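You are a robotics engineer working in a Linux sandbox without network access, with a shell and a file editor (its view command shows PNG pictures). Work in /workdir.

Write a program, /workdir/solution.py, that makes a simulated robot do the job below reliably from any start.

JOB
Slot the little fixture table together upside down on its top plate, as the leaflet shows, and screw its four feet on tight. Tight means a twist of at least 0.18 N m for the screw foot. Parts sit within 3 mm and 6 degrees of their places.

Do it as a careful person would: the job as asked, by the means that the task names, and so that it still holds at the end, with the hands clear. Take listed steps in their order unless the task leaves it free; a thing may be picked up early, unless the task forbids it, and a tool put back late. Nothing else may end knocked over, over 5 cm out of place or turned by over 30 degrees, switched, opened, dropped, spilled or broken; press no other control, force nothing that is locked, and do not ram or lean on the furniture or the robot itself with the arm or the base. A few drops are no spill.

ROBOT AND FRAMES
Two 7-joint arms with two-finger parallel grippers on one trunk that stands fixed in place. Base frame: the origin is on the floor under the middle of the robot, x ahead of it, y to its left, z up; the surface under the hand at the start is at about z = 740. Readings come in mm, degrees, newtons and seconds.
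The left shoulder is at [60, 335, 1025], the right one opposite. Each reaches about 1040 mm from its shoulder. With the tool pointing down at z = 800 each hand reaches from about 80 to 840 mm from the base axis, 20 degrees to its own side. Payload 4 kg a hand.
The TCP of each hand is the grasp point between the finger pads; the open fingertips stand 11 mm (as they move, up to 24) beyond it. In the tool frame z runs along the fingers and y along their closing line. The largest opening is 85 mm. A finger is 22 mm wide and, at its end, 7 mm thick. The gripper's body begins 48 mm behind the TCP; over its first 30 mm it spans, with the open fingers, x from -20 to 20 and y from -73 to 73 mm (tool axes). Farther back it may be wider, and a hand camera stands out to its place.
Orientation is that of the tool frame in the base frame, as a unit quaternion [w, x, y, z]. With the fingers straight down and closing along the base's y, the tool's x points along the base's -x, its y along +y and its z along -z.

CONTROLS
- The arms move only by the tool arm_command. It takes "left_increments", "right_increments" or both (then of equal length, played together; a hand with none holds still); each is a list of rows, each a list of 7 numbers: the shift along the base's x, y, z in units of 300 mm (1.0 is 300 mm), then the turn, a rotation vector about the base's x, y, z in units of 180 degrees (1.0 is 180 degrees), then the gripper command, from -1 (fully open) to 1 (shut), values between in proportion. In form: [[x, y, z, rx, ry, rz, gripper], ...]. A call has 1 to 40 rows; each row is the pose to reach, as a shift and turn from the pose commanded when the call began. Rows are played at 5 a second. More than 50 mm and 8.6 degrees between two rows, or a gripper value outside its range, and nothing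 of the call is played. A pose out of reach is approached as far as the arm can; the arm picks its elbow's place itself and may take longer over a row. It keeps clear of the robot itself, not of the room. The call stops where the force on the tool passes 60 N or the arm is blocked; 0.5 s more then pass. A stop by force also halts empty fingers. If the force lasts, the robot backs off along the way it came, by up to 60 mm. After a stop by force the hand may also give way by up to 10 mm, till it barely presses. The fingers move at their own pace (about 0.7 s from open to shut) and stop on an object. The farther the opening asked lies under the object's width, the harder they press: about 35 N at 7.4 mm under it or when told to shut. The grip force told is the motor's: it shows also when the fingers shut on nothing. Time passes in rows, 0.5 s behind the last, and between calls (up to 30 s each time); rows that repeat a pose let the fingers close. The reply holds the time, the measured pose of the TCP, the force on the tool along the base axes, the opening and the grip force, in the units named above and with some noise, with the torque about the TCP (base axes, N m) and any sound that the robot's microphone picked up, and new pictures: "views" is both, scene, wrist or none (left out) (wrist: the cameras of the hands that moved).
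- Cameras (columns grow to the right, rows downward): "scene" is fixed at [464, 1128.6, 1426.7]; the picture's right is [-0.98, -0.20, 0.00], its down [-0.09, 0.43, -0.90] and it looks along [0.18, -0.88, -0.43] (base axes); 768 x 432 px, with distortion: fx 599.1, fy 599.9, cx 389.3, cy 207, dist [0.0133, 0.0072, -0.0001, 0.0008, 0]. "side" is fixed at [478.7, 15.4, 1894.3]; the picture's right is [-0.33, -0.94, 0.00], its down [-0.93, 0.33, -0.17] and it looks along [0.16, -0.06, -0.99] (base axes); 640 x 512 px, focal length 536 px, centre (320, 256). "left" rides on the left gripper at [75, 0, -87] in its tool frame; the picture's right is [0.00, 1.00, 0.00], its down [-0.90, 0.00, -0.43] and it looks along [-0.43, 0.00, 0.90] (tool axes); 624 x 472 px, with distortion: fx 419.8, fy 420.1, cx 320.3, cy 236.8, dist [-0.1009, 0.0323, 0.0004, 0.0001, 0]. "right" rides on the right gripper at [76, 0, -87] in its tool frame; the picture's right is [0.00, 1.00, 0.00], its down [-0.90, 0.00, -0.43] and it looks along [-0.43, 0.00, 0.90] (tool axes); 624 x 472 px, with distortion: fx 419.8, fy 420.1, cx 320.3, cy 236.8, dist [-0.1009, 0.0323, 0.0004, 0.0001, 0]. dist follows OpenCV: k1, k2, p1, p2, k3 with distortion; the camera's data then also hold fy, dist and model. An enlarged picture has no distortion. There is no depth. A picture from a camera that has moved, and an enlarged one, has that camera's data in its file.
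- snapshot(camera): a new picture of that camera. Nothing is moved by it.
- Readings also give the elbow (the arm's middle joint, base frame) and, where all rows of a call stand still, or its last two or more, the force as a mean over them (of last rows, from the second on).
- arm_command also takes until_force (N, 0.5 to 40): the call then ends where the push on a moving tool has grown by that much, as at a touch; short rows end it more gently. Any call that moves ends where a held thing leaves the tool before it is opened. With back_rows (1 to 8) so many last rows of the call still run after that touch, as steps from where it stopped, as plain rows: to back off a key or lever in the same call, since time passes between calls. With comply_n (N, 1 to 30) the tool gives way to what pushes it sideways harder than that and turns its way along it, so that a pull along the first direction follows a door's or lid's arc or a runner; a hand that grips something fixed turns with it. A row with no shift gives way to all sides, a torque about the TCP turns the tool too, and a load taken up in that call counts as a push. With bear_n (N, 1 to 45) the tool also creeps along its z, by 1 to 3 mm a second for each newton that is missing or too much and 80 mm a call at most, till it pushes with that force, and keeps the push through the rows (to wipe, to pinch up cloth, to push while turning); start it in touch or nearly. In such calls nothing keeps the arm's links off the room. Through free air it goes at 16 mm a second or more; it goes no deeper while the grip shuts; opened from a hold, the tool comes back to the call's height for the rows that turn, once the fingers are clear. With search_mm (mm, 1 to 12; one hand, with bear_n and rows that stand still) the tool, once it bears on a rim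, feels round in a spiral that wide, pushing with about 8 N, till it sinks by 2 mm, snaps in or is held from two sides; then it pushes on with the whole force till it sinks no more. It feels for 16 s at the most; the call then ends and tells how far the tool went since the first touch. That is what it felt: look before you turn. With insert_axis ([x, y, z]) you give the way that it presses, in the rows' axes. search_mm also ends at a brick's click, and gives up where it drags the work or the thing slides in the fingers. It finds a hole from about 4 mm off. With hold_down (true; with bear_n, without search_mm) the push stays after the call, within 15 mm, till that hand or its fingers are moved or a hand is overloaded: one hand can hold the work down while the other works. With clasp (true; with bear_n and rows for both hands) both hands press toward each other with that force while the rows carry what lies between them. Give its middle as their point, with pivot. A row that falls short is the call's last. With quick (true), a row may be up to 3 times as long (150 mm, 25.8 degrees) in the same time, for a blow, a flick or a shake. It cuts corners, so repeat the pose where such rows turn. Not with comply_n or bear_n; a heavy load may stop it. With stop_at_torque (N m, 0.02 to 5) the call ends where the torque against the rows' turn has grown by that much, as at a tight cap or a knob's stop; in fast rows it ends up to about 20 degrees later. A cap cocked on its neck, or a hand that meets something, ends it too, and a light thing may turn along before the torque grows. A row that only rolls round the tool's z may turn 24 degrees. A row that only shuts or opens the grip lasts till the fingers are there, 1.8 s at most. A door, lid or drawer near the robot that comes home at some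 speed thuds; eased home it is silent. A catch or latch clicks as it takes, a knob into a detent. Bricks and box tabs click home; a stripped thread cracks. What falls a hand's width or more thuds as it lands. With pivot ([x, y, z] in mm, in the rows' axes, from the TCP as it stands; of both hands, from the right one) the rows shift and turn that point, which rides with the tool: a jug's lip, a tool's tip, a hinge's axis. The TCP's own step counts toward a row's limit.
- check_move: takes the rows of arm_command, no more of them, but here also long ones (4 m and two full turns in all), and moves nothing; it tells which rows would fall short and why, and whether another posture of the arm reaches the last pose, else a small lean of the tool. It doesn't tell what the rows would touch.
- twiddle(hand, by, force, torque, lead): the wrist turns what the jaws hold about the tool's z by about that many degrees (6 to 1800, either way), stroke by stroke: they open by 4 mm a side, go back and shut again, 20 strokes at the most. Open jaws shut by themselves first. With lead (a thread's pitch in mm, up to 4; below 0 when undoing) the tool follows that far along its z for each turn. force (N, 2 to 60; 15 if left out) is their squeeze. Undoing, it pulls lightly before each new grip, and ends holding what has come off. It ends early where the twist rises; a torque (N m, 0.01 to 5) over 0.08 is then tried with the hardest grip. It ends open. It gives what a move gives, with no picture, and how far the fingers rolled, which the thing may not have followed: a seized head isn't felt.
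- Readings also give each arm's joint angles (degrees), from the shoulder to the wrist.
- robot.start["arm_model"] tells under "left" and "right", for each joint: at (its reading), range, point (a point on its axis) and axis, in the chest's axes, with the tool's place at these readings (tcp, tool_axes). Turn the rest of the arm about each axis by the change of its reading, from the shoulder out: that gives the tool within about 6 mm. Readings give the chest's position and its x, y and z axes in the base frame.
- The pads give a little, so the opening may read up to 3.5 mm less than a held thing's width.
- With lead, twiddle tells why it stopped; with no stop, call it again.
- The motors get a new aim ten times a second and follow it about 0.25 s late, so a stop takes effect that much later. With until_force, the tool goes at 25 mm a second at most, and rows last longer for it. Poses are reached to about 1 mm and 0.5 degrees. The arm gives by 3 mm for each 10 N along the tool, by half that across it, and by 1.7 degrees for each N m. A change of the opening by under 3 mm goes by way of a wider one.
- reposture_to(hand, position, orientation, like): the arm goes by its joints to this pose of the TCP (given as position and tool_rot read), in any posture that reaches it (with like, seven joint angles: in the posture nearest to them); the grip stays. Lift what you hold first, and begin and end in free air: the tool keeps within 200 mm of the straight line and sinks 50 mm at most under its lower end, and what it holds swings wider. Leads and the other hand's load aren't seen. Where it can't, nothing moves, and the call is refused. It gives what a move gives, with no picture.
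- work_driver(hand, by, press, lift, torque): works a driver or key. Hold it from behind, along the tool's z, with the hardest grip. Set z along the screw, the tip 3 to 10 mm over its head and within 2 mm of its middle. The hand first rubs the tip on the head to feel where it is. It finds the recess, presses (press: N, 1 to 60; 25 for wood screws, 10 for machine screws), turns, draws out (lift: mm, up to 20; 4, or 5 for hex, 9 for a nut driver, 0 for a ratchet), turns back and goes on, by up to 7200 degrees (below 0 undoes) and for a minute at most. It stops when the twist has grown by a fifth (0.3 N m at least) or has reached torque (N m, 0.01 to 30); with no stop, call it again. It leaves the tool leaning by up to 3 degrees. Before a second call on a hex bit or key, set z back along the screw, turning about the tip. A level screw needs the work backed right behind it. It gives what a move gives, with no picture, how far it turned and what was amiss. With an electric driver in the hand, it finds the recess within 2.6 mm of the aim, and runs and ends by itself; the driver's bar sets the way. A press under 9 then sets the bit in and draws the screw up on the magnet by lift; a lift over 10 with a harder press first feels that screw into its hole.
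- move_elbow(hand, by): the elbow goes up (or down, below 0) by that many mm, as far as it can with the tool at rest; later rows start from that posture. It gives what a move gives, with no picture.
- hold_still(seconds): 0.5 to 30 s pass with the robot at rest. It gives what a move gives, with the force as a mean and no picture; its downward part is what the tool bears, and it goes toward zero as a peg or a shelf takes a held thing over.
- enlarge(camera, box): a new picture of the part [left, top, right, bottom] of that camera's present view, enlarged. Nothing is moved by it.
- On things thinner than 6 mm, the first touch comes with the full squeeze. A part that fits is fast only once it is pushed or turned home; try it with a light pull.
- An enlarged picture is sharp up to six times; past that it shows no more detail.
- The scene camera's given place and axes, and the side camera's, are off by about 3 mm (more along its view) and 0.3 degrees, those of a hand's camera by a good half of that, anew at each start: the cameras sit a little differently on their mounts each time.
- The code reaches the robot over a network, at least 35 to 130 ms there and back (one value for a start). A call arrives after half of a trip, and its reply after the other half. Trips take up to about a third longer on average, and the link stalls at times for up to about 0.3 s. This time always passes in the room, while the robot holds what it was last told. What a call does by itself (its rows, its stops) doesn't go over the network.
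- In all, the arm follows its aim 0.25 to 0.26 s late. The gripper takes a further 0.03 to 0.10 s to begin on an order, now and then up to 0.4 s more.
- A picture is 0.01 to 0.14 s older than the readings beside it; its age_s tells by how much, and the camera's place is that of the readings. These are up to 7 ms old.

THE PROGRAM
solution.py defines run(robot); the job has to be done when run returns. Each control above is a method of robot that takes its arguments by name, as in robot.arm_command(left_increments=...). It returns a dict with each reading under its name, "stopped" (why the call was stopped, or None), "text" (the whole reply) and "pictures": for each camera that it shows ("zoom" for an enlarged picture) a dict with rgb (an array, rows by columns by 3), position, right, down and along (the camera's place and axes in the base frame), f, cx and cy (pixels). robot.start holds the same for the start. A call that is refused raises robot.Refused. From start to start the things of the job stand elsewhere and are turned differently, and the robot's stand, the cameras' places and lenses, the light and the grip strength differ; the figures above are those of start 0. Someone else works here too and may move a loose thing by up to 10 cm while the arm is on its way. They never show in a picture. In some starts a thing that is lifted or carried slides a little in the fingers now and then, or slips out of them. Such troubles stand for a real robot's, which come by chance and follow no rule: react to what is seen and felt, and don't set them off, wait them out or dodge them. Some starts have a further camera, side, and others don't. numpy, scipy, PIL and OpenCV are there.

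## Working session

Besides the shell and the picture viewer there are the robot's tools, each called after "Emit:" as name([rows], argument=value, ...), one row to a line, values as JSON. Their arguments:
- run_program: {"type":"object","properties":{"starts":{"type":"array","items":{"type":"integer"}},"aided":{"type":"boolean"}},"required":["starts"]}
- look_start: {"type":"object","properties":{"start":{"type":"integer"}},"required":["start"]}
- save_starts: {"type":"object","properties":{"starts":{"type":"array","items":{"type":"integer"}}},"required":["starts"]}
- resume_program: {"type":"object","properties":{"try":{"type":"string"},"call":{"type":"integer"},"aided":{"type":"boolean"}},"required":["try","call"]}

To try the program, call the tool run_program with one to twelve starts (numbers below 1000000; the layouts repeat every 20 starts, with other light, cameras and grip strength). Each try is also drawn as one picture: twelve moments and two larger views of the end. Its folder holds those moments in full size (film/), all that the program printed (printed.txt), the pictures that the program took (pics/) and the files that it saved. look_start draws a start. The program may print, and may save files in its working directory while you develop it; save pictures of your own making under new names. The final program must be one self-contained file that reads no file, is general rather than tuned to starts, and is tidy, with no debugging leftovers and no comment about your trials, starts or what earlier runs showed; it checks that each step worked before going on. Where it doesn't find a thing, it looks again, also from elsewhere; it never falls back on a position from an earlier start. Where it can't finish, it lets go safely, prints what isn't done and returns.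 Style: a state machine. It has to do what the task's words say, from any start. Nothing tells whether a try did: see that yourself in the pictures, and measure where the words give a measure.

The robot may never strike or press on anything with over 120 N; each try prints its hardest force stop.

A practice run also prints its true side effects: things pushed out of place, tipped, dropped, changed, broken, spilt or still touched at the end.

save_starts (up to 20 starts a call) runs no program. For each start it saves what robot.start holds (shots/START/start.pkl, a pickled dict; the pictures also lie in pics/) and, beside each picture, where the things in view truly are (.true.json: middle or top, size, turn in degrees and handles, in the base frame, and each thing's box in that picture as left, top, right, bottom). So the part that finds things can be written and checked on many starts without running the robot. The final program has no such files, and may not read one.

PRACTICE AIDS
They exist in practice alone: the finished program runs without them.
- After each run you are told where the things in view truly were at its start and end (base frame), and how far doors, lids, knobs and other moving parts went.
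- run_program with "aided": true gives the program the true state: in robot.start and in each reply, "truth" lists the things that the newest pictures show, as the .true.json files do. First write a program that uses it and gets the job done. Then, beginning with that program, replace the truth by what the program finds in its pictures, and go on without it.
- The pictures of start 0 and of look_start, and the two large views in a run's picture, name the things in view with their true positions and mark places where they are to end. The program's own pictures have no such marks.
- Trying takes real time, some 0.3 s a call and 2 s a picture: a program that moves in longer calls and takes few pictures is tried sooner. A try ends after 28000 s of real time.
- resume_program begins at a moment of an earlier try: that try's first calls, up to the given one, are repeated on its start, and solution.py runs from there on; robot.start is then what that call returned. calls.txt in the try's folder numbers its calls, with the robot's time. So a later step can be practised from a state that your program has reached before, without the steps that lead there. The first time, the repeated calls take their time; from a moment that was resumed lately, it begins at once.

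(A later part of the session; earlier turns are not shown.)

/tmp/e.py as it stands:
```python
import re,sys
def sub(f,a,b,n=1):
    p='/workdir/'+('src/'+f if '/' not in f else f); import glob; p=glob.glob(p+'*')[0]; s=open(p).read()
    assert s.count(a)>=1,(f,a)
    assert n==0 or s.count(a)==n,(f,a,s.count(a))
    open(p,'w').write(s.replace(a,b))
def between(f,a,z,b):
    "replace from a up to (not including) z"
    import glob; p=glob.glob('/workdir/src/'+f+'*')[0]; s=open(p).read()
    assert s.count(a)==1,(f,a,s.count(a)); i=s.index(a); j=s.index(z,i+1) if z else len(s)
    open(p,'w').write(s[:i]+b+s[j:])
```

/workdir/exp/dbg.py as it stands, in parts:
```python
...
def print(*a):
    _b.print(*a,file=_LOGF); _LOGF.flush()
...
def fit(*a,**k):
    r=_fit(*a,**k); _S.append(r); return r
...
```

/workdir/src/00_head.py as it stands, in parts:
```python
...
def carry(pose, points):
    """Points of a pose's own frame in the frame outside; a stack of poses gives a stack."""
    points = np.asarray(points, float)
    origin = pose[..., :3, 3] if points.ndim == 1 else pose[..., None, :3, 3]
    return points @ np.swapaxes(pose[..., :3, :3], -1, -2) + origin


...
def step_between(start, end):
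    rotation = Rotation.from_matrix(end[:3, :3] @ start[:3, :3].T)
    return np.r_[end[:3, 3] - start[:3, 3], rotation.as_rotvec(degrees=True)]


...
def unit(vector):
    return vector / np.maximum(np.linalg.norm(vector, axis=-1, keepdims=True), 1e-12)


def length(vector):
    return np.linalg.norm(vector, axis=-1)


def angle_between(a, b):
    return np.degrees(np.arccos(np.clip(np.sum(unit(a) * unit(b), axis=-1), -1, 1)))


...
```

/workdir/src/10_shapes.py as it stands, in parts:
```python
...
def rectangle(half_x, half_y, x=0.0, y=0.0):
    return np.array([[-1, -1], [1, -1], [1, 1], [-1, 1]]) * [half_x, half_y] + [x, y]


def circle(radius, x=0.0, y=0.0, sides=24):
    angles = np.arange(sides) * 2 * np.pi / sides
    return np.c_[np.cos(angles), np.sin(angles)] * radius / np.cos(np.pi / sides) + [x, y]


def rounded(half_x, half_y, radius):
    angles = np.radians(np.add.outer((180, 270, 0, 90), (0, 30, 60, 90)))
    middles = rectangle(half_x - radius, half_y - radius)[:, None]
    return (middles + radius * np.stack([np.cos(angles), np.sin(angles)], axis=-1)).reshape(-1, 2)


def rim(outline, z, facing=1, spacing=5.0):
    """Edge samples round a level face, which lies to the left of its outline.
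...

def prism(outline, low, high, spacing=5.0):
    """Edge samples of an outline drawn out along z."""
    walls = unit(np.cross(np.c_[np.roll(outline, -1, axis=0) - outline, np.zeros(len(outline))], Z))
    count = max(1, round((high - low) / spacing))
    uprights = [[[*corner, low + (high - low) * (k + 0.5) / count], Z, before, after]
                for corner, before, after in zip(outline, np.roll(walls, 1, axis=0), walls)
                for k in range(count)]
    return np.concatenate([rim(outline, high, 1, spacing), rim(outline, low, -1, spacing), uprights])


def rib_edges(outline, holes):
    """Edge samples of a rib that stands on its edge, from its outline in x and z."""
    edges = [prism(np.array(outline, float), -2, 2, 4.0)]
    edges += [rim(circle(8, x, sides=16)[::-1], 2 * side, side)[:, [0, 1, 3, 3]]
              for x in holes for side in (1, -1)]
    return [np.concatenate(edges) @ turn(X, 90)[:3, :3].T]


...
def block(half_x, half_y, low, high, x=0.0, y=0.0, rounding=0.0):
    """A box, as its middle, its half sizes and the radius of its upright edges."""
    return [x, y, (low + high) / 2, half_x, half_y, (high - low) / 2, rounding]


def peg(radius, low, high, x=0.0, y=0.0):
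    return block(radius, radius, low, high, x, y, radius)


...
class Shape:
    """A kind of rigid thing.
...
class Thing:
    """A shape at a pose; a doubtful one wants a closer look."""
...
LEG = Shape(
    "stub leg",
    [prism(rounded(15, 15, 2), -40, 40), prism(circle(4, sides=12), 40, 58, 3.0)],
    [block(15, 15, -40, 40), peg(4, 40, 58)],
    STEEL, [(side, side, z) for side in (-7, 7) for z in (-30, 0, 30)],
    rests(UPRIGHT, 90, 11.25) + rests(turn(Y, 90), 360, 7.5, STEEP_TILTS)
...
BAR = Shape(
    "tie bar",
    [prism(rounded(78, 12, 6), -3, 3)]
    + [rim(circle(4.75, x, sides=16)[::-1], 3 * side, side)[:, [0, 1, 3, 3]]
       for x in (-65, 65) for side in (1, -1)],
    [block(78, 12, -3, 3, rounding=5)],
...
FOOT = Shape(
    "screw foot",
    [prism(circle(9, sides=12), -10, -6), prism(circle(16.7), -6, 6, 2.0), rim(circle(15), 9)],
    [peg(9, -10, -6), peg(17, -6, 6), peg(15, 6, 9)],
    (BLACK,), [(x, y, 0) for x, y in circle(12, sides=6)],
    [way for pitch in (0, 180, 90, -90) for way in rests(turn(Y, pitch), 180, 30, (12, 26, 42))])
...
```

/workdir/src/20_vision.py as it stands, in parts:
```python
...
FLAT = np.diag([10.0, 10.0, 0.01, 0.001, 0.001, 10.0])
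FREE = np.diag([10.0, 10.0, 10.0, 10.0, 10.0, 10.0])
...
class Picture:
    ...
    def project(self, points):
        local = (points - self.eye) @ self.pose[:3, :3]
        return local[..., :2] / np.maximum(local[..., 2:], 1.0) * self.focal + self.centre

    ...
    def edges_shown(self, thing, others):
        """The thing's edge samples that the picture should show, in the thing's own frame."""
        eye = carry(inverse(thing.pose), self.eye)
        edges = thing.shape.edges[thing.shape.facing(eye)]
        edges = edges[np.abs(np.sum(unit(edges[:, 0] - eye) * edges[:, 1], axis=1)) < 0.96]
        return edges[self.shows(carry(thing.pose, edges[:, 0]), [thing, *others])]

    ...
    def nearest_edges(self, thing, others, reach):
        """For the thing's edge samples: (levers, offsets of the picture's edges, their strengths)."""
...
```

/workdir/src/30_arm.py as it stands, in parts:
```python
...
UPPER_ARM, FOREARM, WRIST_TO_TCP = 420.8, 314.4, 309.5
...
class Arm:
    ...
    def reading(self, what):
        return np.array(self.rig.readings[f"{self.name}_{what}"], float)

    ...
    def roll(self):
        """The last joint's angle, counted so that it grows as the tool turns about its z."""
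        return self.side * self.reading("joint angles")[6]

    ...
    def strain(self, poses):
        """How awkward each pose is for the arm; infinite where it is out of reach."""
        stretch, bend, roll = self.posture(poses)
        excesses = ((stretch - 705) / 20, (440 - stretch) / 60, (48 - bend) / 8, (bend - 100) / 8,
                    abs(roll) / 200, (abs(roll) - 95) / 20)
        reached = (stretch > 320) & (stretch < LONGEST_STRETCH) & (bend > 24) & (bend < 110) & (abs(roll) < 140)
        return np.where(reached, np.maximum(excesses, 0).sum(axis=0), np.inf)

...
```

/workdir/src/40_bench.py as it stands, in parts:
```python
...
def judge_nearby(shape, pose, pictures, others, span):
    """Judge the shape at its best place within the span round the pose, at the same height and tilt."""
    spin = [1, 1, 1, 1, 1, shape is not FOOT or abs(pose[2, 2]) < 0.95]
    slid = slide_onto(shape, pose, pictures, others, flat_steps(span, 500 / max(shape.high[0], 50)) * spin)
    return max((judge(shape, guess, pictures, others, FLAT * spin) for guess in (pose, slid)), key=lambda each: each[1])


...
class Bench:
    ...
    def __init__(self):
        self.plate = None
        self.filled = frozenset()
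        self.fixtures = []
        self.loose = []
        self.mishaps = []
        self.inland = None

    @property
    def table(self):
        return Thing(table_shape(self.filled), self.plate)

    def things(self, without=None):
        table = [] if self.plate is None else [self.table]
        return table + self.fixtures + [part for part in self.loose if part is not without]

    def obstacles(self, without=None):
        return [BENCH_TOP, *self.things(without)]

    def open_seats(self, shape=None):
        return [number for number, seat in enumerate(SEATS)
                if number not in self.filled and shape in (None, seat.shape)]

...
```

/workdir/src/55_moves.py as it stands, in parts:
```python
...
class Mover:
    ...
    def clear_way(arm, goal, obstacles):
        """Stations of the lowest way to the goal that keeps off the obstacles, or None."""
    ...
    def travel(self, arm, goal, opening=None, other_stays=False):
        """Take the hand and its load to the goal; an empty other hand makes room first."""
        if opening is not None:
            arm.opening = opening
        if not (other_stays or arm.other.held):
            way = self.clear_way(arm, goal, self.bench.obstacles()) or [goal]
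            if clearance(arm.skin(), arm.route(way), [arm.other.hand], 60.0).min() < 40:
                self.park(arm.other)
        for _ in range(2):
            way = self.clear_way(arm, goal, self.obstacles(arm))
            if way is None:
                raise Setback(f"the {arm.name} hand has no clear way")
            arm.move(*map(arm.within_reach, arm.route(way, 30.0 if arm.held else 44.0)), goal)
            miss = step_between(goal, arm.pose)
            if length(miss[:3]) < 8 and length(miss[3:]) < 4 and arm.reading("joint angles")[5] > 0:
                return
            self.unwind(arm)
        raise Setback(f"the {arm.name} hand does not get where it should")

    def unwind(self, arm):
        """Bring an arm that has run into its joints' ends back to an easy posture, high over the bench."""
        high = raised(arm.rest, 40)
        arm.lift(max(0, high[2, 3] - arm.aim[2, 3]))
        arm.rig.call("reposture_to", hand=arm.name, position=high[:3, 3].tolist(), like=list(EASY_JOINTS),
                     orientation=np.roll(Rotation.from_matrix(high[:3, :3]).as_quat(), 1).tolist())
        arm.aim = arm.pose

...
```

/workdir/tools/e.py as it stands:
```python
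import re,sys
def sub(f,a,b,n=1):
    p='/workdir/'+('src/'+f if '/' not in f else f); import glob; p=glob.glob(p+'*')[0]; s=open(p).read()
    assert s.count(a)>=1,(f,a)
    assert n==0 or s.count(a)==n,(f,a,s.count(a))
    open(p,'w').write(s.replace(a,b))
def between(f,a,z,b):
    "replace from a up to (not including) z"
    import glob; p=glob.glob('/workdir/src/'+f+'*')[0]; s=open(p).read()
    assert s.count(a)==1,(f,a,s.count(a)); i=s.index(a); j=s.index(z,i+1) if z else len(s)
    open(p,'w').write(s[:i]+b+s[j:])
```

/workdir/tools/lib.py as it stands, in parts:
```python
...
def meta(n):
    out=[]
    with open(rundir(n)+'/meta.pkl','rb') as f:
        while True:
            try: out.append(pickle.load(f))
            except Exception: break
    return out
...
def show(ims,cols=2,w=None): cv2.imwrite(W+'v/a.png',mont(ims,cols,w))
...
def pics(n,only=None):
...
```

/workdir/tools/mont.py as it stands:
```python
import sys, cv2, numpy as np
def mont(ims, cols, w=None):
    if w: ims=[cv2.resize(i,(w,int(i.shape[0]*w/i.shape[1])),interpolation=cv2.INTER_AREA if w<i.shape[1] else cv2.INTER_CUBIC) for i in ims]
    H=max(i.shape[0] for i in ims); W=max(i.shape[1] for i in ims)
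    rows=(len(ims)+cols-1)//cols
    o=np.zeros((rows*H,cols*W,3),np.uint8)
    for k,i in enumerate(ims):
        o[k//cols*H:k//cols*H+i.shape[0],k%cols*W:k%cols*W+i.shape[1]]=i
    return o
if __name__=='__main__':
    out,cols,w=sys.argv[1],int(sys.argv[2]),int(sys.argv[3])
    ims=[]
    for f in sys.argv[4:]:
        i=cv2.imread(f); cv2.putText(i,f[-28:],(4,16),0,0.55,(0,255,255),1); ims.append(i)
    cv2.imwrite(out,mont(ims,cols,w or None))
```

View /workdir/v/a.png

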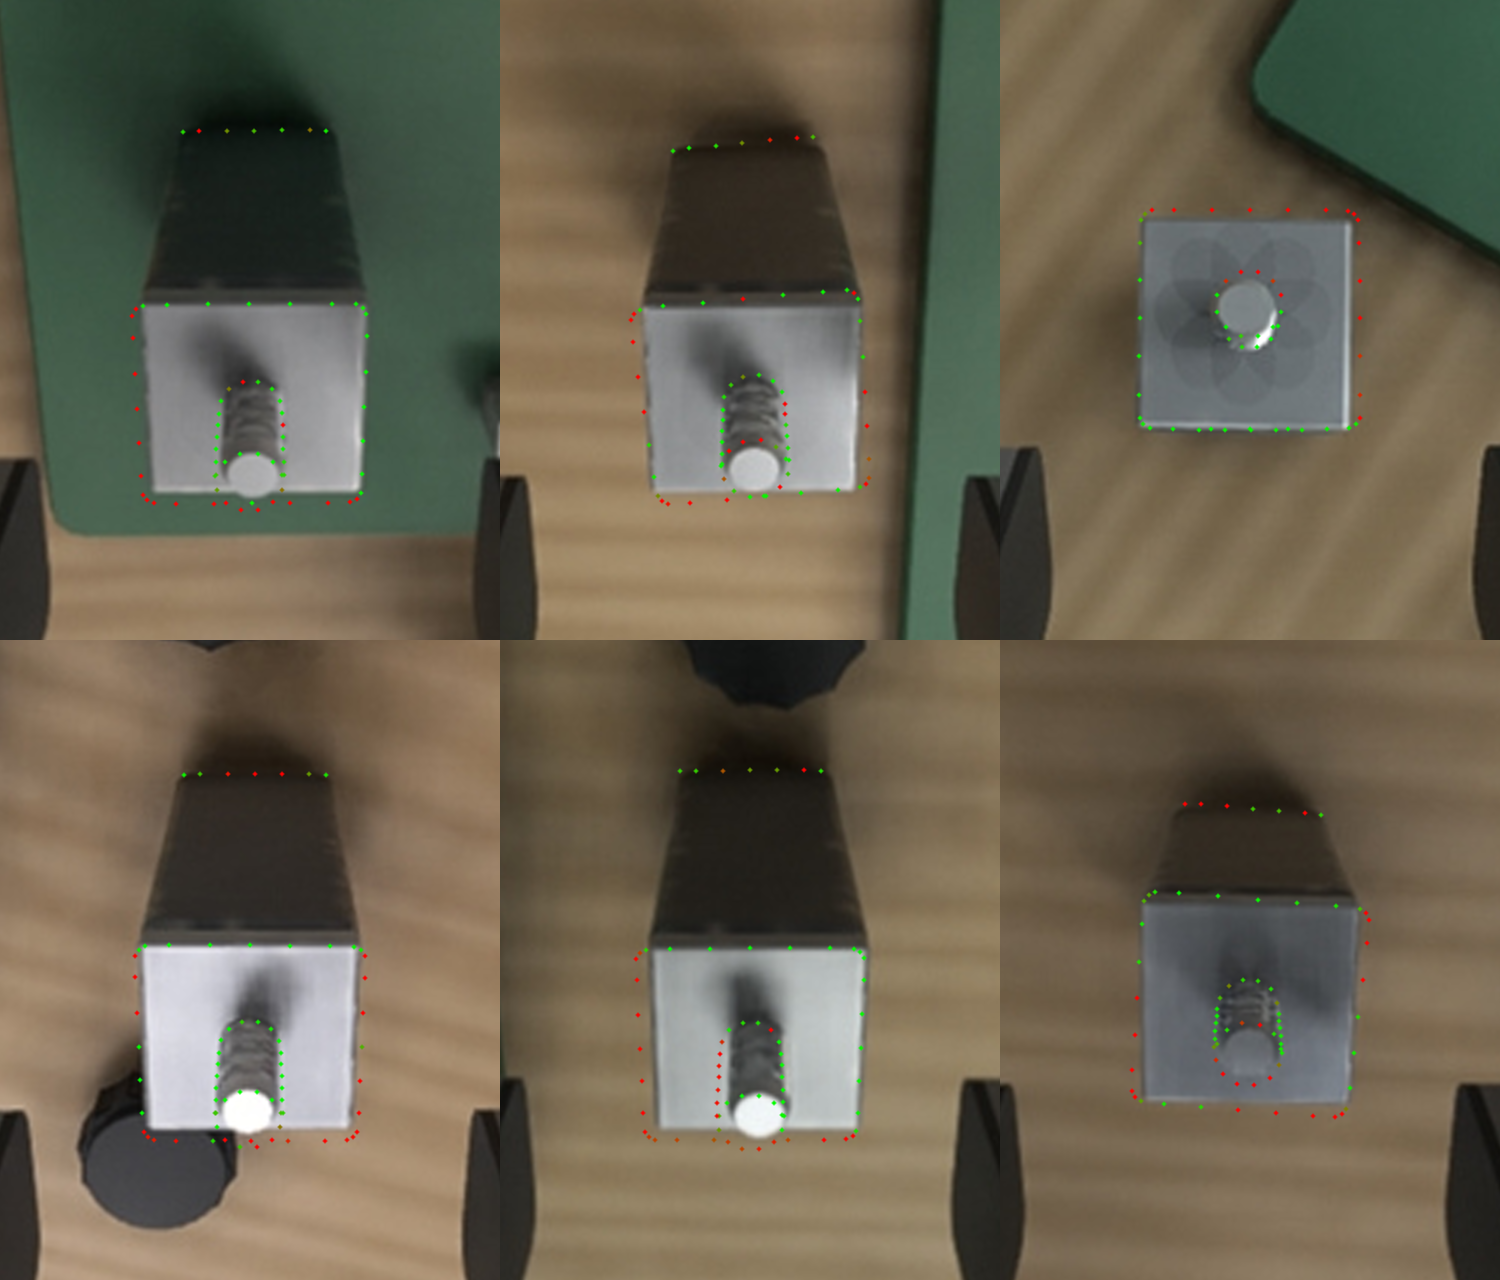

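```bash
cd /workdir && cat > /tmp/lg2.py <<'E'
exec(open('/workdir/tools/lib.py').read())
import random
def cases(shape,N=14):
    out={'close':[], 'held':[], 'far':[]}
    for d in sorted(glob.glob(W+'runs/021_*')):
        st=''; M=meta(d); seen=False
        for k,n,r in M:
            if k=='state': st=r['name']; seen|=st=='choose'
            if k!='pic' or not seen: continue
            w=r['world']; tool=r['hands'][0][1]
            if st in('fetch','set_down'):
                L=[(nm,p) for nm,p in w['loose'] if length(p[:3,3]-carry(tool,[0,0,70]))<40 and nm==shape.name]
                if L: out['close'].append((d,n,L[0][1]))
            if st in('slot_in','start_thread') and w['loads'] and w['loads'][0][0]==shape.name and r['hands'][0][0]>80: out['held'].append((d,n,w['loads'][0][1]))
            if st=='survey':
                for nm,p in w['loose']:
                    if nm==shape.name and angle_between(p[:3,3]-r['pose'][:3,3],r['pose'][:3,2])<22: out['far'].append((d,n,p))
    random.seed(1); res={}
    for k,L in out.items():
        res[k]=[]
        for d,n,T in random.sample(L,N):
            p=pics(d,[n])[n]; o=[t for t in p.bench.things() if length(t.middle-T[:3,3])>1 and (length(t.middle-T[:3,3])<150)]
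            T2,s=judge_nearby(shape,T,[p],o,8) if k!='held' else fit(shape,T,[p],o)
            if s>.3: res[k].append((p,T2,o))
    return res
def ev(shape,C):
    return [np.mean([fit(shape,T,[p],o,FLAT if k!='held' else FREE*.15)[1] for p,T,o in L]) for k,L in C.items()]
if __name__=='__main__':
    C=cases(LEG,20); print({k:len(v) for k,v in C.items()}); print('old',np.array(ev(LEG,C)))
    def leg(top=14.3,up=14.7,sr=3.7,sh=58,z=40):
        return Shape('l',[prism(rectangle(up,up),-39,39)[48:],rim(rectangle(top,top),z),rim(rectangle(top,top),-40,-1),prism(circle(sr,sides=12),z,sh,3.0)],[block(15,15,-40,40,rounding=2),peg(4,40,58)])
    P=dict(top=14.3,up=14.7,sr=3.7,sh=58)
    for key,vals in (('top',(14,14.3,14.6,14.9)),('up',(14.4,14.7,15)),('sr',(3.2,3.45,3.7,3.95)),('sh',(57.95,58.5))):
        R=[(np.array(ev(leg(**{**P,key:v}),C)),v) for v in vals]; print(key,R); P[key]=max(R,key=lambda r:r[0].mean())[1]
E
time python3 /tmp/lg2.py
```

```text
{'close': 20, 'held': 20, 'far': 20}
old [0.69 0.84 0.73]
top [(array([0.82, 0.74, 0.76]), 14), (array([0.82, 0.74, 0.77]), 14.3), (array([0.78, 0.74, 0.77]), 14.6), (array([0.75, 0.74, 0.76]), 14.9)]
up [(array([0.85, 0.78, 0.8 ]), 14.4), (array([0.82, 0.74, 0.77]), 14.7), (array([0.77, 0.7 , 0.74]), 15)]
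sr [(array([0.85, 0.78, 0.81]), 3.2), (array([0.86, 0.78, 0.81]), 3.45), (array([0.85, 0.78, 0.8 ]), 3.7), (array([0.82, 0.78, 0.79]), 3.95)]
sh [(array([0.86, 0.78, 0.81]), 57.95), (array([0.85, 0.78, 0.81]), 58.5)]
real	0m10.751s
user	0m13.698s
sys	0m0.459s
```

```bash
cd /workdir && cat > /tmp/lg3.py <<'E'
__name__='x'; exec(open('/tmp/lg2.py').read())
C=cases(LEG,30); print('old',np.array(ev(LEG,C)))
def leg(top=14.2,up=15,rr=2,sr=3.5,bot=14.2,zb=-40):
    e=prism(rounded(up,up,rr),-39,39); e=e[abs(e[:,1,2])>.9]
    return Shape('l',[e,rim(rectangle(top,top),40),rim(rectangle(bot,bot),zb,-1),prism(circle(sr,sides=12),40,57.95,3.0)],[block(up,up,-40,40,rounding=rr+.3),peg(3.5,40,58)])
def tune(f,P,grid,C):
    for key,vals in grid:
        R=[(np.array(ev(f(**{**P,key:v}),C)),v) for v in vals]; print(key,*[(r.round(2).tolist(),v) for r,v in R]); P[key]=max(R,key=lambda r:r[0].mean())[1]
tune(leg,{},(('up',(14.4,14.7,15)),('rr',(.5,1,1.5,2,3)),('top',(14,14.2,14.5)),('bot',(14,14.3,14.7))),C)
for h in (14.2,14.4,14.6):
  print(h,np.array(ev(Shape('l',[prism(rectangle(h,h),-40,40),prism(circle(3.5,sides=12),40,58,3.0)],[block(h,h,-40,40),peg(3.5,40,58)]),C)),np.array(ev(Shape('l',[prism(rectangle(h,h),-40,40),prism(circle(3.5,sides=12),40,58,3.0)],[block(15,15,-40,40,rounding=2),peg(4,40,58)]),C)))
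C=cases(FOOT,30); print('old',np.array(ev(FOOT,C)))
ims=[]
for key in ('close','held'):
  for p,T,o in C[key][:4]:
    t=Thing(FOOT,T); e=p.edges_shown(t,o); _,_,st=p.nearest_edges(t,o,.8)
    k=7*length(p.eye-t.middle)/p.focal; im=cv2.resize(p.rgb[:,:,::-1],None,fx=k,fy=k,interpolation=cv2.INTER_CUBIC); im=(255*(im/255.)**.6).astype(np.uint8)
    U=(p.project(carry(t.pose,e[:,0]))+.5)*k-.5
    for u,w in zip(U,st): cv2.circle(im,tuple(np.rint(u).astype(int)),2,(0,int(255*w),int(255*(1-w))),-1)
    c=np.rint((U.min(0)+U.max(0))/2).astype(int); ims.append(cv2.getRectSubPix(im,(330,330),tuple(map(float,c))))
show(ims,4)
E
time python3 /tmp/lg3.py
```

```text
old [0.69 0.83 0.67]
up ([0.84, 0.82, 0.78], 14.4) ([0.87, 0.84, 0.8], 14.7) ([0.85, 0.82, 0.79], 15)
rr ([0.86, 0.81, 0.78], 0.5) ([0.87, 0.83, 0.78], 1) ([0.87, 0.84, 0.79], 1.5) ([0.87, 0.84, 0.8], 2) ([0.86, 0.82, 0.78], 3)
top ([0.86, 0.84, 0.78], 14) ([0.87, 0.84, 0.8], 14.2) ([0.85, 0.84, 0.8], 14.5)
bot ([0.87, 0.84, 0.8], 14) ([0.87, 0.84, 0.79], 14.3) ([0.86, 0.84, 0.77], 14.7)
14.2 [0.85 0.8  0.78] [0.86 0.8  0.8 ]
14.4 [0.85 0.8  0.76] [0.85 0.8  0.76]
14.6 [0.81 0.79 0.72] [0.81 0.79 0.72]
old [0.7  0.83 0.76]
real	0m31.252s
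user	0m40.975s
sys	0m1.084s
```

View /workdir/v/a.png

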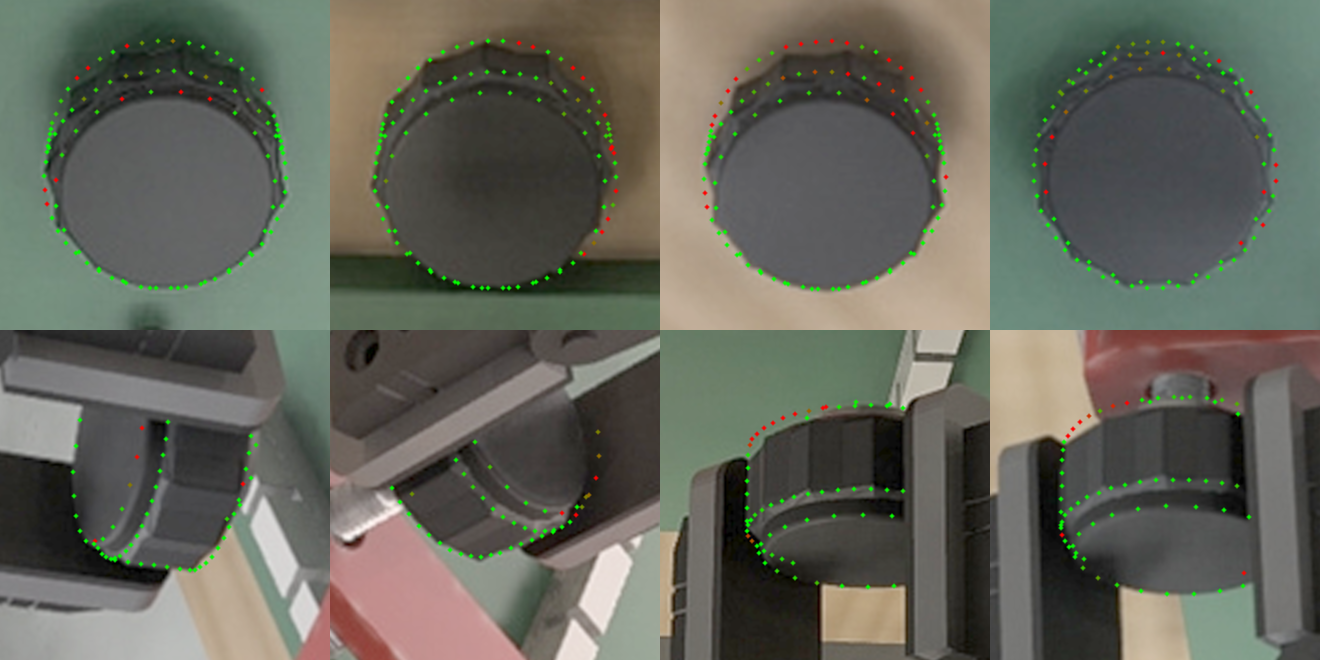

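```bash
cd /workdir && cat > /tmp/lg4.py <<'E'
__name__='x'; exec(open('/tmp/lg2.py').read())
def tune(f,P,grid,C):
    for key,vals in grid:
        R=[(np.array(ev(f(**{**P,key:v}),C)),v) for v in vals]; print(key,*[(r.round(2).tolist(),v) for r,v in R]); P[key]=max(R,key=lambda r:r[0].mean())[1]
C=cases(FOOT,30); print('old',np.array(ev(FOOT,C)))
def foot(k=16.7,p=15,lo=-6,hi=6,top=9):
    return Shape('f',[prism(circle(9, sides=12), -10, -6), prism(circle(k), lo, hi, 2.0), rim(circle(p), top)],[peg(9, -10, -6), peg(k, lo, hi), peg(p, 6, top)])
tune(foot,{},(('k',(16,16.2,16.4,16.7)),('p',(14.2,14.5,14.8,15)),('lo',(-6,-5.5,-5)),('hi',(5,5.5,6))),C)
C=cases(BAR,12); print('old',np.array(ev(BAR,C)))
def bar(l=78,w=12,r=6,h=4.75,t=3):
    return Shape('b',[prism(rounded(l, w, r), -t, t)]+[rim(circle(h, x, sides=16)[::-1], t * side, side)[:, [0, 1, 3, 3]] for x in (-65, 65) for side in (1, -1)],[block(l, w, -t, t, rounding=5)])
tune(bar,{},(('w',(11.4,11.7,12)),('t',(2.5,3)),('l',(77.5,78)),('r',(3,4.5,6)),('h',(4.4,4.75,5.2))),C)
E
python3 /tmp/lg4.py
```

```text
old [0.7  0.83 0.76]
k ([0.82, 0.84, 0.8], 16) ([0.81, 0.84, 0.8], 16.2) ([0.78, 0.84, 0.8], 16.4) ([0.7, 0.83, 0.76], 16.7)
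p ([0.82, 0.83, 0.78], 14.2) ([0.83, 0.84, 0.79], 14.5) ([0.82, 0.84, 0.8], 14.8) ([0.82, 0.84, 0.8], 15)
lo ([0.82, 0.84, 0.8], -6) ([0.82, 0.85, 0.79], -5.5) ([0.81, 0.82, 0.79], -5)
hi ([0.8, 0.84, 0.79], 5) ([0.81, 0.83, 0.79], 5.5) ([0.82, 0.85, 0.79], 6)
old [0.93 0.91 0.85]
w ([0.76, 0.91, 0.74], 11.4) ([0.86, 0.91, 0.8], 11.7) ([0.93, 0.91, 0.85], 12)
t ([0.92, 0.91, 0.83], 2.5) ([0.93, 0.91, 0.85], 3)
l ([0.9, 0.9, 0.83], 77.5) ([0.93, 0.91, 0.85], 78)
r ([0.91, 0.87, 0.87], 3) ([0.93, 0.91, 0.88], 4.5) ([0.93, 0.91, 0.85], 6)
h ([0.94, 0.91, 0.89], 4.4) ([0.93, 0.91, 0.88], 4.75) ([0.91, 0.87, 0.85], 5.2)
```

```bash
cd /workdir && cat > /tmp/ed.py <<'E'
exec(open('/workdir/tools/e.py').read())
between('10','def prism(','def rib_edges','''def uprights(outline, low, high, spacing=5.0):
    """Edge samples along z through the corners of an outline."""
    walls = unit(np.cross(np.c_[np.roll(outline, -1, axis=0) - outline, np.zeros(len(outline))], Z))
    count = max(1, round((high - low) / spacing))
    return np.array([[[*corner, low + (high - low) * (k + 0.5) / count], Z, before, after]
                     for corner, before, after in zip(outline, np.roll(walls, 1, axis=0), walls)
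                     for k in range(count)])


def prism(outline, low, high, spacing=5.0):
    """Edge samples of an outline drawn out along z."""
    return np.concatenate([rim(outline, high, 1, spacing), rim(outline, low, -1, spacing),
                           uprights(outline, low, high, spacing)])


''')
sub('10','''    [prism(rounded(15, 15, 2), -40, 40), prism(circle(4, sides=12), 40, 58, 3.0)],
    [block(15, 15, -40, 40), peg(4, 40, 58)],''','''    [uprights(rounded(14.7, 14.7, 2), -39, 39), prism(circle(3.5, sides=12), 40, 58, 3.0)]
    + [rim(rectangle(14.2, 14.2), 40 * side, side) for side in (1, -1)],
    [block(14.8, 14.8, -40, 40, rounding=2.5), peg(4, 40, 58)],''')
sub('10','prism(circle(16.7), -6, 6, 2.0), rim(circle(15), 9)]','prism(circle(16.2), -6, 6, 2.0), rim(circle(14.7), 9)]')
sub('10','rounded(78, 12, 6)','rounded(78, 12, 5)'); sub('10','circle(4.75, x','circle(4.5, x')
# travel
sub('30','''        excesses = ((stretch - 705) / 20, (440 - stretch) / 60, (48 - bend) / 8, (bend - 100) / 8,
                    abs(roll) / 200, (abs(roll) - 95) / 20)''','''        from_trunk = length(poses[..., :2, 3] - WRIST_TO_TCP * poses[..., :2, 2])
        excesses = ((stretch - 705) / 20, (440 - stretch) / 60, (430 - from_trunk) / 15, (48 - bend) / 8,
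                    (bend - 100) / 8, abs(roll) / 200, (abs(roll) - 95) / 20)''')
sub('30','''    @property
    def hand(self):''','''    @property
    def twisted(self):
        """Whether the wrist is about straight, bent over backward or rolled near to its end."""
        return self.reading("joint angles")[5] < 12 or abs(self.roll) > 130

    @property
    def hand(self):''')
sub('55','''        for _ in range(2):
            way = self.clear_way(arm, goal, self.obstacles(arm))''','''        for attempt in range(2):
            if attempt or arm.twisted and length(step_between(arm.aim, goal)) > 100:
                self.unwind(arm)
            way = self.clear_way(arm, goal, self.obstacles(arm))''')
sub('55',''' and arm.reading("joint angles")[5] > 0:
                return
            self.unwind(arm)
''',''':
                return
''')
E
python3 /tmp/ed.py; grep -n "thing\|PLAN\|picture" runs/021_start11/log.txt | sed -n '60,130p' | grep -v "rib\|tie" | cut -c1-100 | tr '\n' ';' | sed 's/  */ /g'
```

```text
149: #79 l picture;151: #81 l picture;153: #83 l picture;155: #85 l picture;157: #87 r picture;159: #89 r picture;161: #91 r picture;163: #93 r picture;165: #95 r picture;167: #97 r picture;170: #99 r picture;172: #101 r picture;174: #103 r picture;176: #105 r picture;196: #107 l picture;199: #110 l picture;201: #112 l picture;203: #114 l picture;222: thing table [699.9 -60.4 746.0 y-0];225: thing leaflet [911.0 -38.7 744.0 y-1 t60>179];237: thing stub leg [630.6 385.6 780.0 y11];238: thing screw foot [722.8 -556.9 750.0 y89];239: thing screw foot [643.5 -530.1 750.0 y89];240: thing screw foot [519.1 -467.3 750.0 y120];241: thing stub leg [731.1 387.4 780.0 y-0];242: thing stub leg [856.1 69.1 755.0 y-99 t90>-62];243: thing stub leg [858.6 7.8 755.0 y47 t90>-28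];244: thing screw foot [602.7 -229.9 750.0 y31];246: PLAN screw foot [602.7 -229.9 750.0 y31] right grasp [3.4 5.9 18.6 y60 t144>-120] c2.7 rest [5;249: #116 r picture;255: PLAN screw foot [602.4 -230.4 750.0 y31] right grasp [3.4 5.9 18.6 y60 t144>-120] c2.7 rest [5;261: #124 r picture;268: #126 l picture;270: #128 l picture;272: #130 l picture;274: #132 l picture;276: #134 l picture;278: #136 l picture;280: #138 r picture;282: #140 r picture;284: #142 r picture;286: #144 r picture;288: #146 r picture;290: #148 r picture;293: #150 l picture;295: #152 l picture;297: #154 l picture;299: #156 l picture;318: thing table [700.1 -59.8 746.0 y0];321: thing leaflet [910.8 -38.3 744.0 y-1 t60>179];
```

```bash
cd /workdir && cat tools/see; tools/see 21 11 620 9 149 151 153 2>&1 | tail -3
```

```text
#!/usr/bin/env python3
"see RUN START width n n n : pictures with the model drawn on them"
exec(open('/workdir/tools/lib.py').read())
r,s,w,*ns=map(int,sys.argv[1:]); P=pics((r,s),ns)
ims=[drawn(P[n],P[n].bench.things()+P[n].bench.loads) for n in ns]
for i,n in zip(ims,ns): cv2.putText(i,str(n),(4,20),0,.7,(0,255,255),2)
show(ims,min(len(ims),max(2,1300//w)),w)
    ims=[drawn(P[n],P[n].bench.things()+P[n].bench.loads) for n in ns]
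               ~^^^
KeyError: 9
```

```bash
cd /workdir && tools/see 21 11 620 132 152
```

```text
(no output)
```

View /workdir/v/a.png

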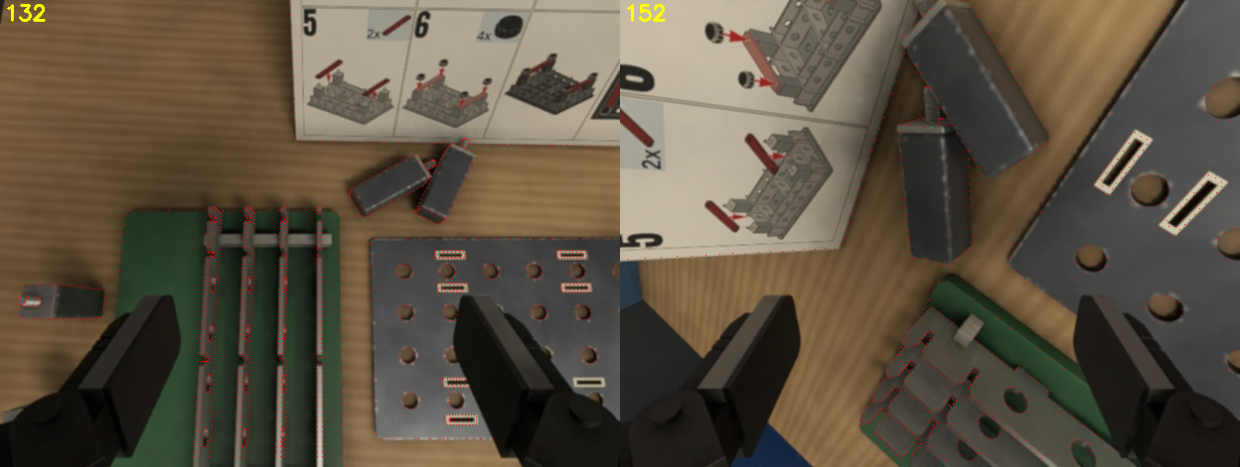

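```bash
cd /workdir && tools/at 21 17 676 699 150; grep "#68[0-9] . picture" runs/021_start17/log.txt | tr '\n' ' '
```

```text
 seated 16 True 0.73 [-0.1 -0.1 -0.1 -0. -2.3 -0. ]
 PLAN screw foot [587.9 -378.4 750.0 y150] right grasp [0.0 0.0 16.6 y-60 t180>120] c0.0 seat
 #678 r t1392 n=15 [589.7 -374.3 822.3] F [-1 -1 0] Tz 0.0 w 51.9 J [1 43 10 86 -8 51 101] 72
 part screw foot True 0.72 0.70 [0.3 1. -0. 0. 0. -0. ]
 #680 r t1395 until_=9 n=14 [587.9 -376. 766. ] F [0 0 1] Tz 0.05 w 51.9 J [0 48 8 88 -8 44 102] 69
 #681 r t1396 n=2 [587.9 -376.1 766.2] F [0 -1 0] Tz -0.01 w 33.7 J [0 48 8 88 -8 44 102] 69
 #682 r t1398 n=5 [587.4 -377.6 811. ] F [0 0 -2] Tz -0.02 w 33.7 J [0 44 8 87 -7 49 101] 72
 #683 r t1402 n=18 [536.7 -21.9 889.6] F [0 0 0] Tz -0.01 w 33.7 J [28 43 -9 73 7 64 122] 109
 #684 l t1406 n=15 [615.9 121.7 941. ] F [-1 0 0] Tz 0.01 w 85.3 J [-17 74 -40 44 -26 95 59] 64
 table True 0.82 [605.3 90.1 745.8 y-0] [0.1 0.7 0.3]
 hold 0.60 0.60 0.76 [14.7 -0. -13.9 -0. -9. 0. ]
 #687 r t1408 n=7 [552.9 -28.5 863.8] F [-1 0 6] Tz 0.02 w 33.7 J [22 51 -12 64 2 72 129] 120
 table True 0.77 [605.6 90.5 745.8 y-0] [0.3 0.4 0.1]
 hold 0.74 0.75 0.74 [-0.5 -0. -0.1 -0. 4.7 0. ]
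 #690 r t1410 n=2 [553.7 -29.2 859.1] F [3 -2 0] Tz -0.03 w 33.7 J [24 48 -10 69 5 66 126] 115
 table True 0.80 [605.4 90.5 745.8 y-0] [-0.2 -0. -0.1]
 hold 0.76 0.76 0.75 [-0.1 -0. 0.1 -0. 0. 0. ]
 #693 r t1411 n=2 [553.7 -29.2 859.3] F [4 -1 -1] Tz -0.01 w 33.7 J [24 48 -10 69 5 66 126] 115
 table True 0.80 [605.3 90.7 745.8 y-0] [-0. 0.2 0.1]
 hold 0.76 0.74 0.73 [0.1 -0. -0.1 0. 0. 0. ]
 #696 r t1412 n=2 [553.6 -29.3 859.8] F [3 -2 -1] Tz -0.02 w 33.7 J [24 48 -10 69 5 66 126] 115
 table True 0.82 [605.2 90.5 745.8 y0] [-0.1 -0.2 0.1]
 hold 0.76 0.74 0.73 [-0.1 0. 0. 0. 0. 0. ]
 #699 r t1414 until_=5 n=7 [553.9 -29.5 858.8] F [1 0 1] Tz 0.01 w 33.7 J [24 48 -11 68 5 66 127] 116 stopped in row 4 (right hand): touch
Setback: arm_command was refused: row 2 steps farther than a row can; nothing moved.
   #685 l picture    #686 r picture    #688 l picture    #689 r picture 
```

```bash
cd /workdir && tools/see 21 17 430 685 686 688
```

```text
(no output)
```

View /workdir/v/a.png

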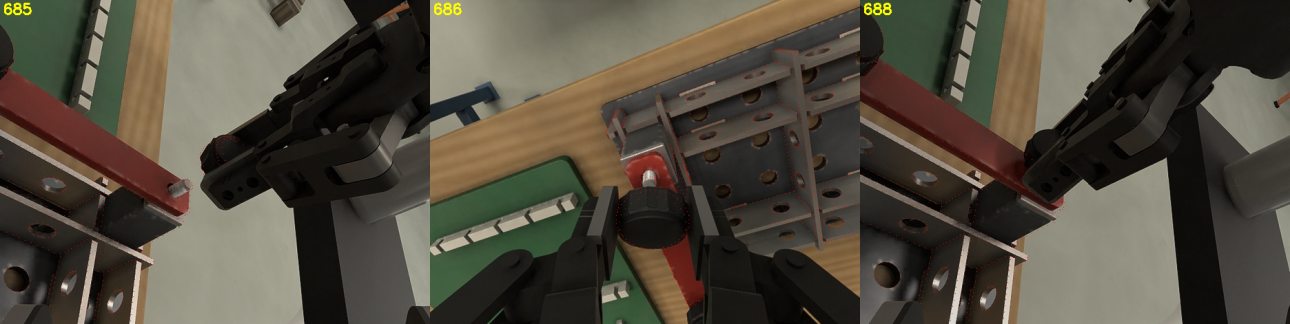

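```bash
cd /workdir && python3 - <<'E'
import glob,re,numpy as np
from collections import defaultdict
D=defaultdict(list); N=defaultdict(int)
for d in sorted(glob.glob('runs/02[01]_*')):
    for l in open(d+'/log.txt'):
        l=l.strip()
        if l.startswith('#'): n=l.split()[0]
        if l.startswith('PLAN'): sh=l.split()[1]
        if l.startswith('STATE'): st=l.split()[1]
        if l.startswith('hold'):
            s=[float(x) for x in l[4:l.index('[')].split()]; v=np.array([float(x) for x in l[l.index('[')+1:-1].split()]); N[sh]+=1
            if np.hypot(v[0],v[2])>3 or abs(v[4])>2.5: D[sh].append('%s%s%s %.1f>%.1f x%.0f z%.0f r%.0f'%(d.split('start')[1],n,'H' if st=='hand_over' else '',s[0],max(s),v[0],v[2],v[4]))
for k in D: print(k,N[k],len(D[k]),' | '.join(D[k]))
E
grep -h "slipped out" runs/02[01]_*/log.txt | cut -d' ' -f3,4 | sort | uniq -c; for d in runs/02[01]_*; do echo -n "${d##*/}:$(grep -c 'slipped out' $d/log.txt) "; done
```

```text
stub 101 14 1#345 0.6>0.7 x-0 z4 r4 | 13#308 0.8>0.8 x-3 z5 r2 | 13#311 0.8>0.9 x2 z-3 r-2 | 19#428 0.7>0.7 x-2 z0 r-3 | 0#341 0.7>0.8 x-2 z2 r-1 | 0#347 0.7>0.8 x1 z-4 r-3 | 12#393 0.8>0.8 x-3 z6 r2 | 17#345 0.8>0.9 x-3 z2 r0 | 3#547 0.8>0.8 x-2 z3 r1 | 7#490 0.7>0.7 x-1 z1 r4 | 7#612 0.7>0.8 x1 z0 r5 | 7#615 0.7>0.8 x-2 z-0 r-4 | 7#641 0.7>0.8 x-0 z4 r-0 | 7#644 0.7>0.7 x0 z-4 r-3
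screw 105 30 1#561 0.8>0.8 x-2 z0 r3 | 1#648 0.8>0.8 x-1 z1 r4 | 0#470 0.7>0.8 x-1 z0 r4 | 0#601 0.7>0.7 x-1 z-1 r4 | 0#604 0.7>0.8 x0 z0 r-5 | 0#607 0.8>0.8 x-0 z-0 r4 | 0#680 0.7>0.7 x-0 z-2 r5 | 10#456 0.8>0.8 x-1 z0 r4 | 10#529 0.7>0.7 x-1 z-0 r-6 | 10#532 0.7>0.7 x-1 z-1 r9 | 10#539 0.8>0.8 x-2 z3 r-2 | 10#595 0.8>0.8 x-1 z0 r4 | 10#869H 0.7>0.8 x-0 z0 r5 | 10#878 0.8>0.8 x-0 z0 r3 | 12#652 0.8>0.9 x-0 z-0 r4 | 12#728 0.8>0.8 x-1 z-0 r5 | 12#731 0.8>0.8 x-0 z-1 r-3 | 12#802 0.8>0.9 x-2 z0 r4 | 12#917 0.8>0.8 x-2 z-0 r4 | 17#619 0.8>0.8 x-2 z-0 r-4 | 17#626 0.8>0.8 x-0 z1 r4 | 17#686 0.6>0.8 x15 z-14 r-9 | 17#689 0.7>0.8 x-0 z-0 r5 | 17#747 0.8>0.8 x-1 z0 r4 | 17#821 0.8>0.8 x-1 z0 r-3 | 3#673 0.8>0.8 x-2 z-0 r4 | 3#762 0.8>0.8 x-1 z-1 r5 | 3#765 0.8>0.8 x-0 z1 r-5 | 3#866 0.8>0.8 x-1 z0 r5 | 3#947 0.9>0.9 x-1 z1 r5
long 92 3 19#175 0.5>0.8 x-0 z6 r-0 | 6#194 0.9>0.9 x3 z2 r-0 | 12#227 0.4>0.8 x-3 z6 r0
cross 116 2 19#311 0.7>0.9 x1 z3 r-0 | 3#526 0.5>0.8 x2 z-5 r-4
      2 cross rib
      5 long rib
      3 screw foot
      5 stub leg
020_start1:1 020_start13:0 020_start19:0 020_start6:1 021_start0:0 021_start10:0 021_start11:0 021_start12:4 021_start17:2 021_start3:6 021_start7:1 021_start9:0 
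```

```bash
cd /workdir && awk '/^STATE/{st=$2} st=="draw_near"' runs/021_start7/log.txt | grep -v "picture$" | sed 's/  */ /g;s/\[ /[/g;s/ J \[.*\] -\?[0-9]*//;s/Tz [-0-9.]* //' | cut -c1-130 | head -42; for s in 0 3 9 10 12 17; do awk '/^STATE/{st=$2} st=="draw_near"&&/table/' runs/021_start$s/log.txt; done
```

```text
STATE draw_near #208 seat 0 t480 real608 cpu109 mem348
 #209 l t487 n=21 [847.9 -11.1 785.9] F [-1 1 0] w 29.8
 #210 l t489 until_=3 n=11 [850.5 -12.1 765.8] F [0 0 0] w 29.8 stopped in row 10 (left hand): touch
 #211 r t494 n=18 [857.2 -213.2 787. ] F [0 -1 1] w 30.5
 #212 r t496 until_=3 n=11 [858.7 -210.3 765.8] F [-1 0 0] w 30.5 stopped in row 9 (right hand): touch
 #213 l t505 n=40 n=40 [702.2 -10.8 771.7] F [5 0 10] w 29.9
 #214 l t507 n=8 n=8 [697.7 -12.8 771.7] F [-4 1 7] w 29.9
 #215 l t509 n=7 [699.7 -11. 838.7] F [0 -1 -1] w 29.9
 #216 r t511 n=7 [708.2 -210.4 837.6] F [0 1 0] w 30.5
 #217 l t516 n=18 [398.3 500.3 1002.3] F [0 0 0] w 29.9
 #218 r t519 n=13 [614.1 -145.7 967.3] F [1 1 0] w 85.3
 table True 0.27 0.24 0.98 0.98 0.33 0.53 [702.3 -105.3 745.9 y-5] [-47.9 5.1 -5. ]
STATE draw_near #219 seat 0 t519 real628 cpu111 mem348
 #220 r t524 n=14 [401.3 -498.1 1000. ] F [0 0 1] w 85.3
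 #221 l t529 n=21 [814.7 -17.1 784.8] F [0 0 0] w 29.9
 #222 l t532 until_=3 n=11 [816. -15.6 766.1] F [0 0 1] w 29.9 stopped in row 9 (left hand): touch
 #223 r t536 n=17 [803.3 -212.6 783.7] F [0 0 0] w 29.3
 #224 r t539 until_=3 n=11 [803.3 -212.4 765.8] F [0 0 0] w 29.3 stopped in row 9 (right hand): touch
 #225 l t547 n=38 n=38 [706.3 -6.6 771.9] F [-4 0 6] w 30.1
 #226 l t549 n=7 [706.7 -6.4 839.4] F [0 0 0] w 29.6
 #227 r t551 n=7 [696.8 -204.7 837.9] F [-1 1 0] w 29.3
 #228 l t555 n=18 [399.4 499.8 1000.9] F [0 0 0] w 29.6
 #229 r t559 n=13 [611.6 -129.2 966. ] F [0 0 0] w 85.2
 table True 0.27 0.97 0.76 0.30 0.27 0.23 [633.4 -95.0 745.9 y-10] [-68.9 10.2 -4.7]
STATE draw_near #230 seat 0 t559 real648 cpu112 mem348
 #231 r t564 n=14 [402.5 -502.5 1003.7] F [0 0 0] w 85.2
 #232 l t568 n=20 [755.2 -16.4 785.5] F [1 -1 0] w 29.6
 #233 l t571 until_=3 n=11 [756. -15.2 765.8] F [0 0 0] w 29.6 stopped in row 9 (left hand): touch
 #234 r t575 n=16 [724. -215.1 789.5] F [-1 0 0] w 29.8
 #235 r t578 until_=3 n=11 [725.7 -214.7 765.6] F [0 0 0] w 29.8 stopped in row 10 (right hand): touch
 #236 l t583 n=23 n=23 [709.5 -8. 768.4] F [1 0 0] w 29.6
 #237 l t585 n=7 [709.1 -9.3 837.8] F [0 0 0] w 29.6
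 #238 r t587 n=7 [678.8 -207. 837.5] F [1 1 -1] w 29.7
 #239 l t592 n=19 [400.1 497. 1002.3] F [0 0 0] w 29.6
 #240 r t596 n=14 [605.1 -124.8 968.7] F [1 1 -1] w 84.9
 table True 0.21 0.47 0.95 0.95 0.33 0.47 [583.8 -86.5 745.9 y-9] [-49.7 8.5 0.3]
 #242 r t600 n=14 [404.1 -502.3 997.5] F [0 0 0] w 84.9
 #243 l t605 n=21 [604. -40.5 963.7] F [1 0 0] w 85.3
 #245 l t608 n=10 [549.9 -112.4 869. ] F [0 -1 0] w 85.3
 #247 l t612 n=15 [565.9 -111.6 971.4] F [0 -1 1] w 85.3
 #249 l t615 n=10 [466.5 -128.1 858.4] F [0 0 0] w 85.3
 #251 l t620 n=19 [395.6 498.6 1001.5] F [0 0 1] w 85.3
  table True 0.28 0.27 0.38 0.22 0.29 0.18 [602.0 -108.0 745.9 y-1] [-98.3   2.   -0.6]
  table True 0.97 0.32 0.47 0.23 0.23 0.45 [607.5 90.0 745.9 y-0] [-92.3   0.6  -0.1]
  table True 0.20 0.95 0.96 0.32 0.45 0.20 [639.8 -10.3 746.0 y-0] [-60.3  -0.   -0. ]
  table True 0.97 0.97 0.34 0.45 0.22 0.21 [622.5 -60.2 745.8 y-0] [-78.    0.1  -0.3]
  table True 0.98 0.47 0.34 0.46 0.23 0.18 [622.9 -60.7 745.9 y-0] [-76.9  -0.2  -0.1]
  table True 0.72 0.30 0.47 0.25 0.24 0.46 [605.3 90.0 745.9 y-0] [-94.8   0.2  -0.2]
```

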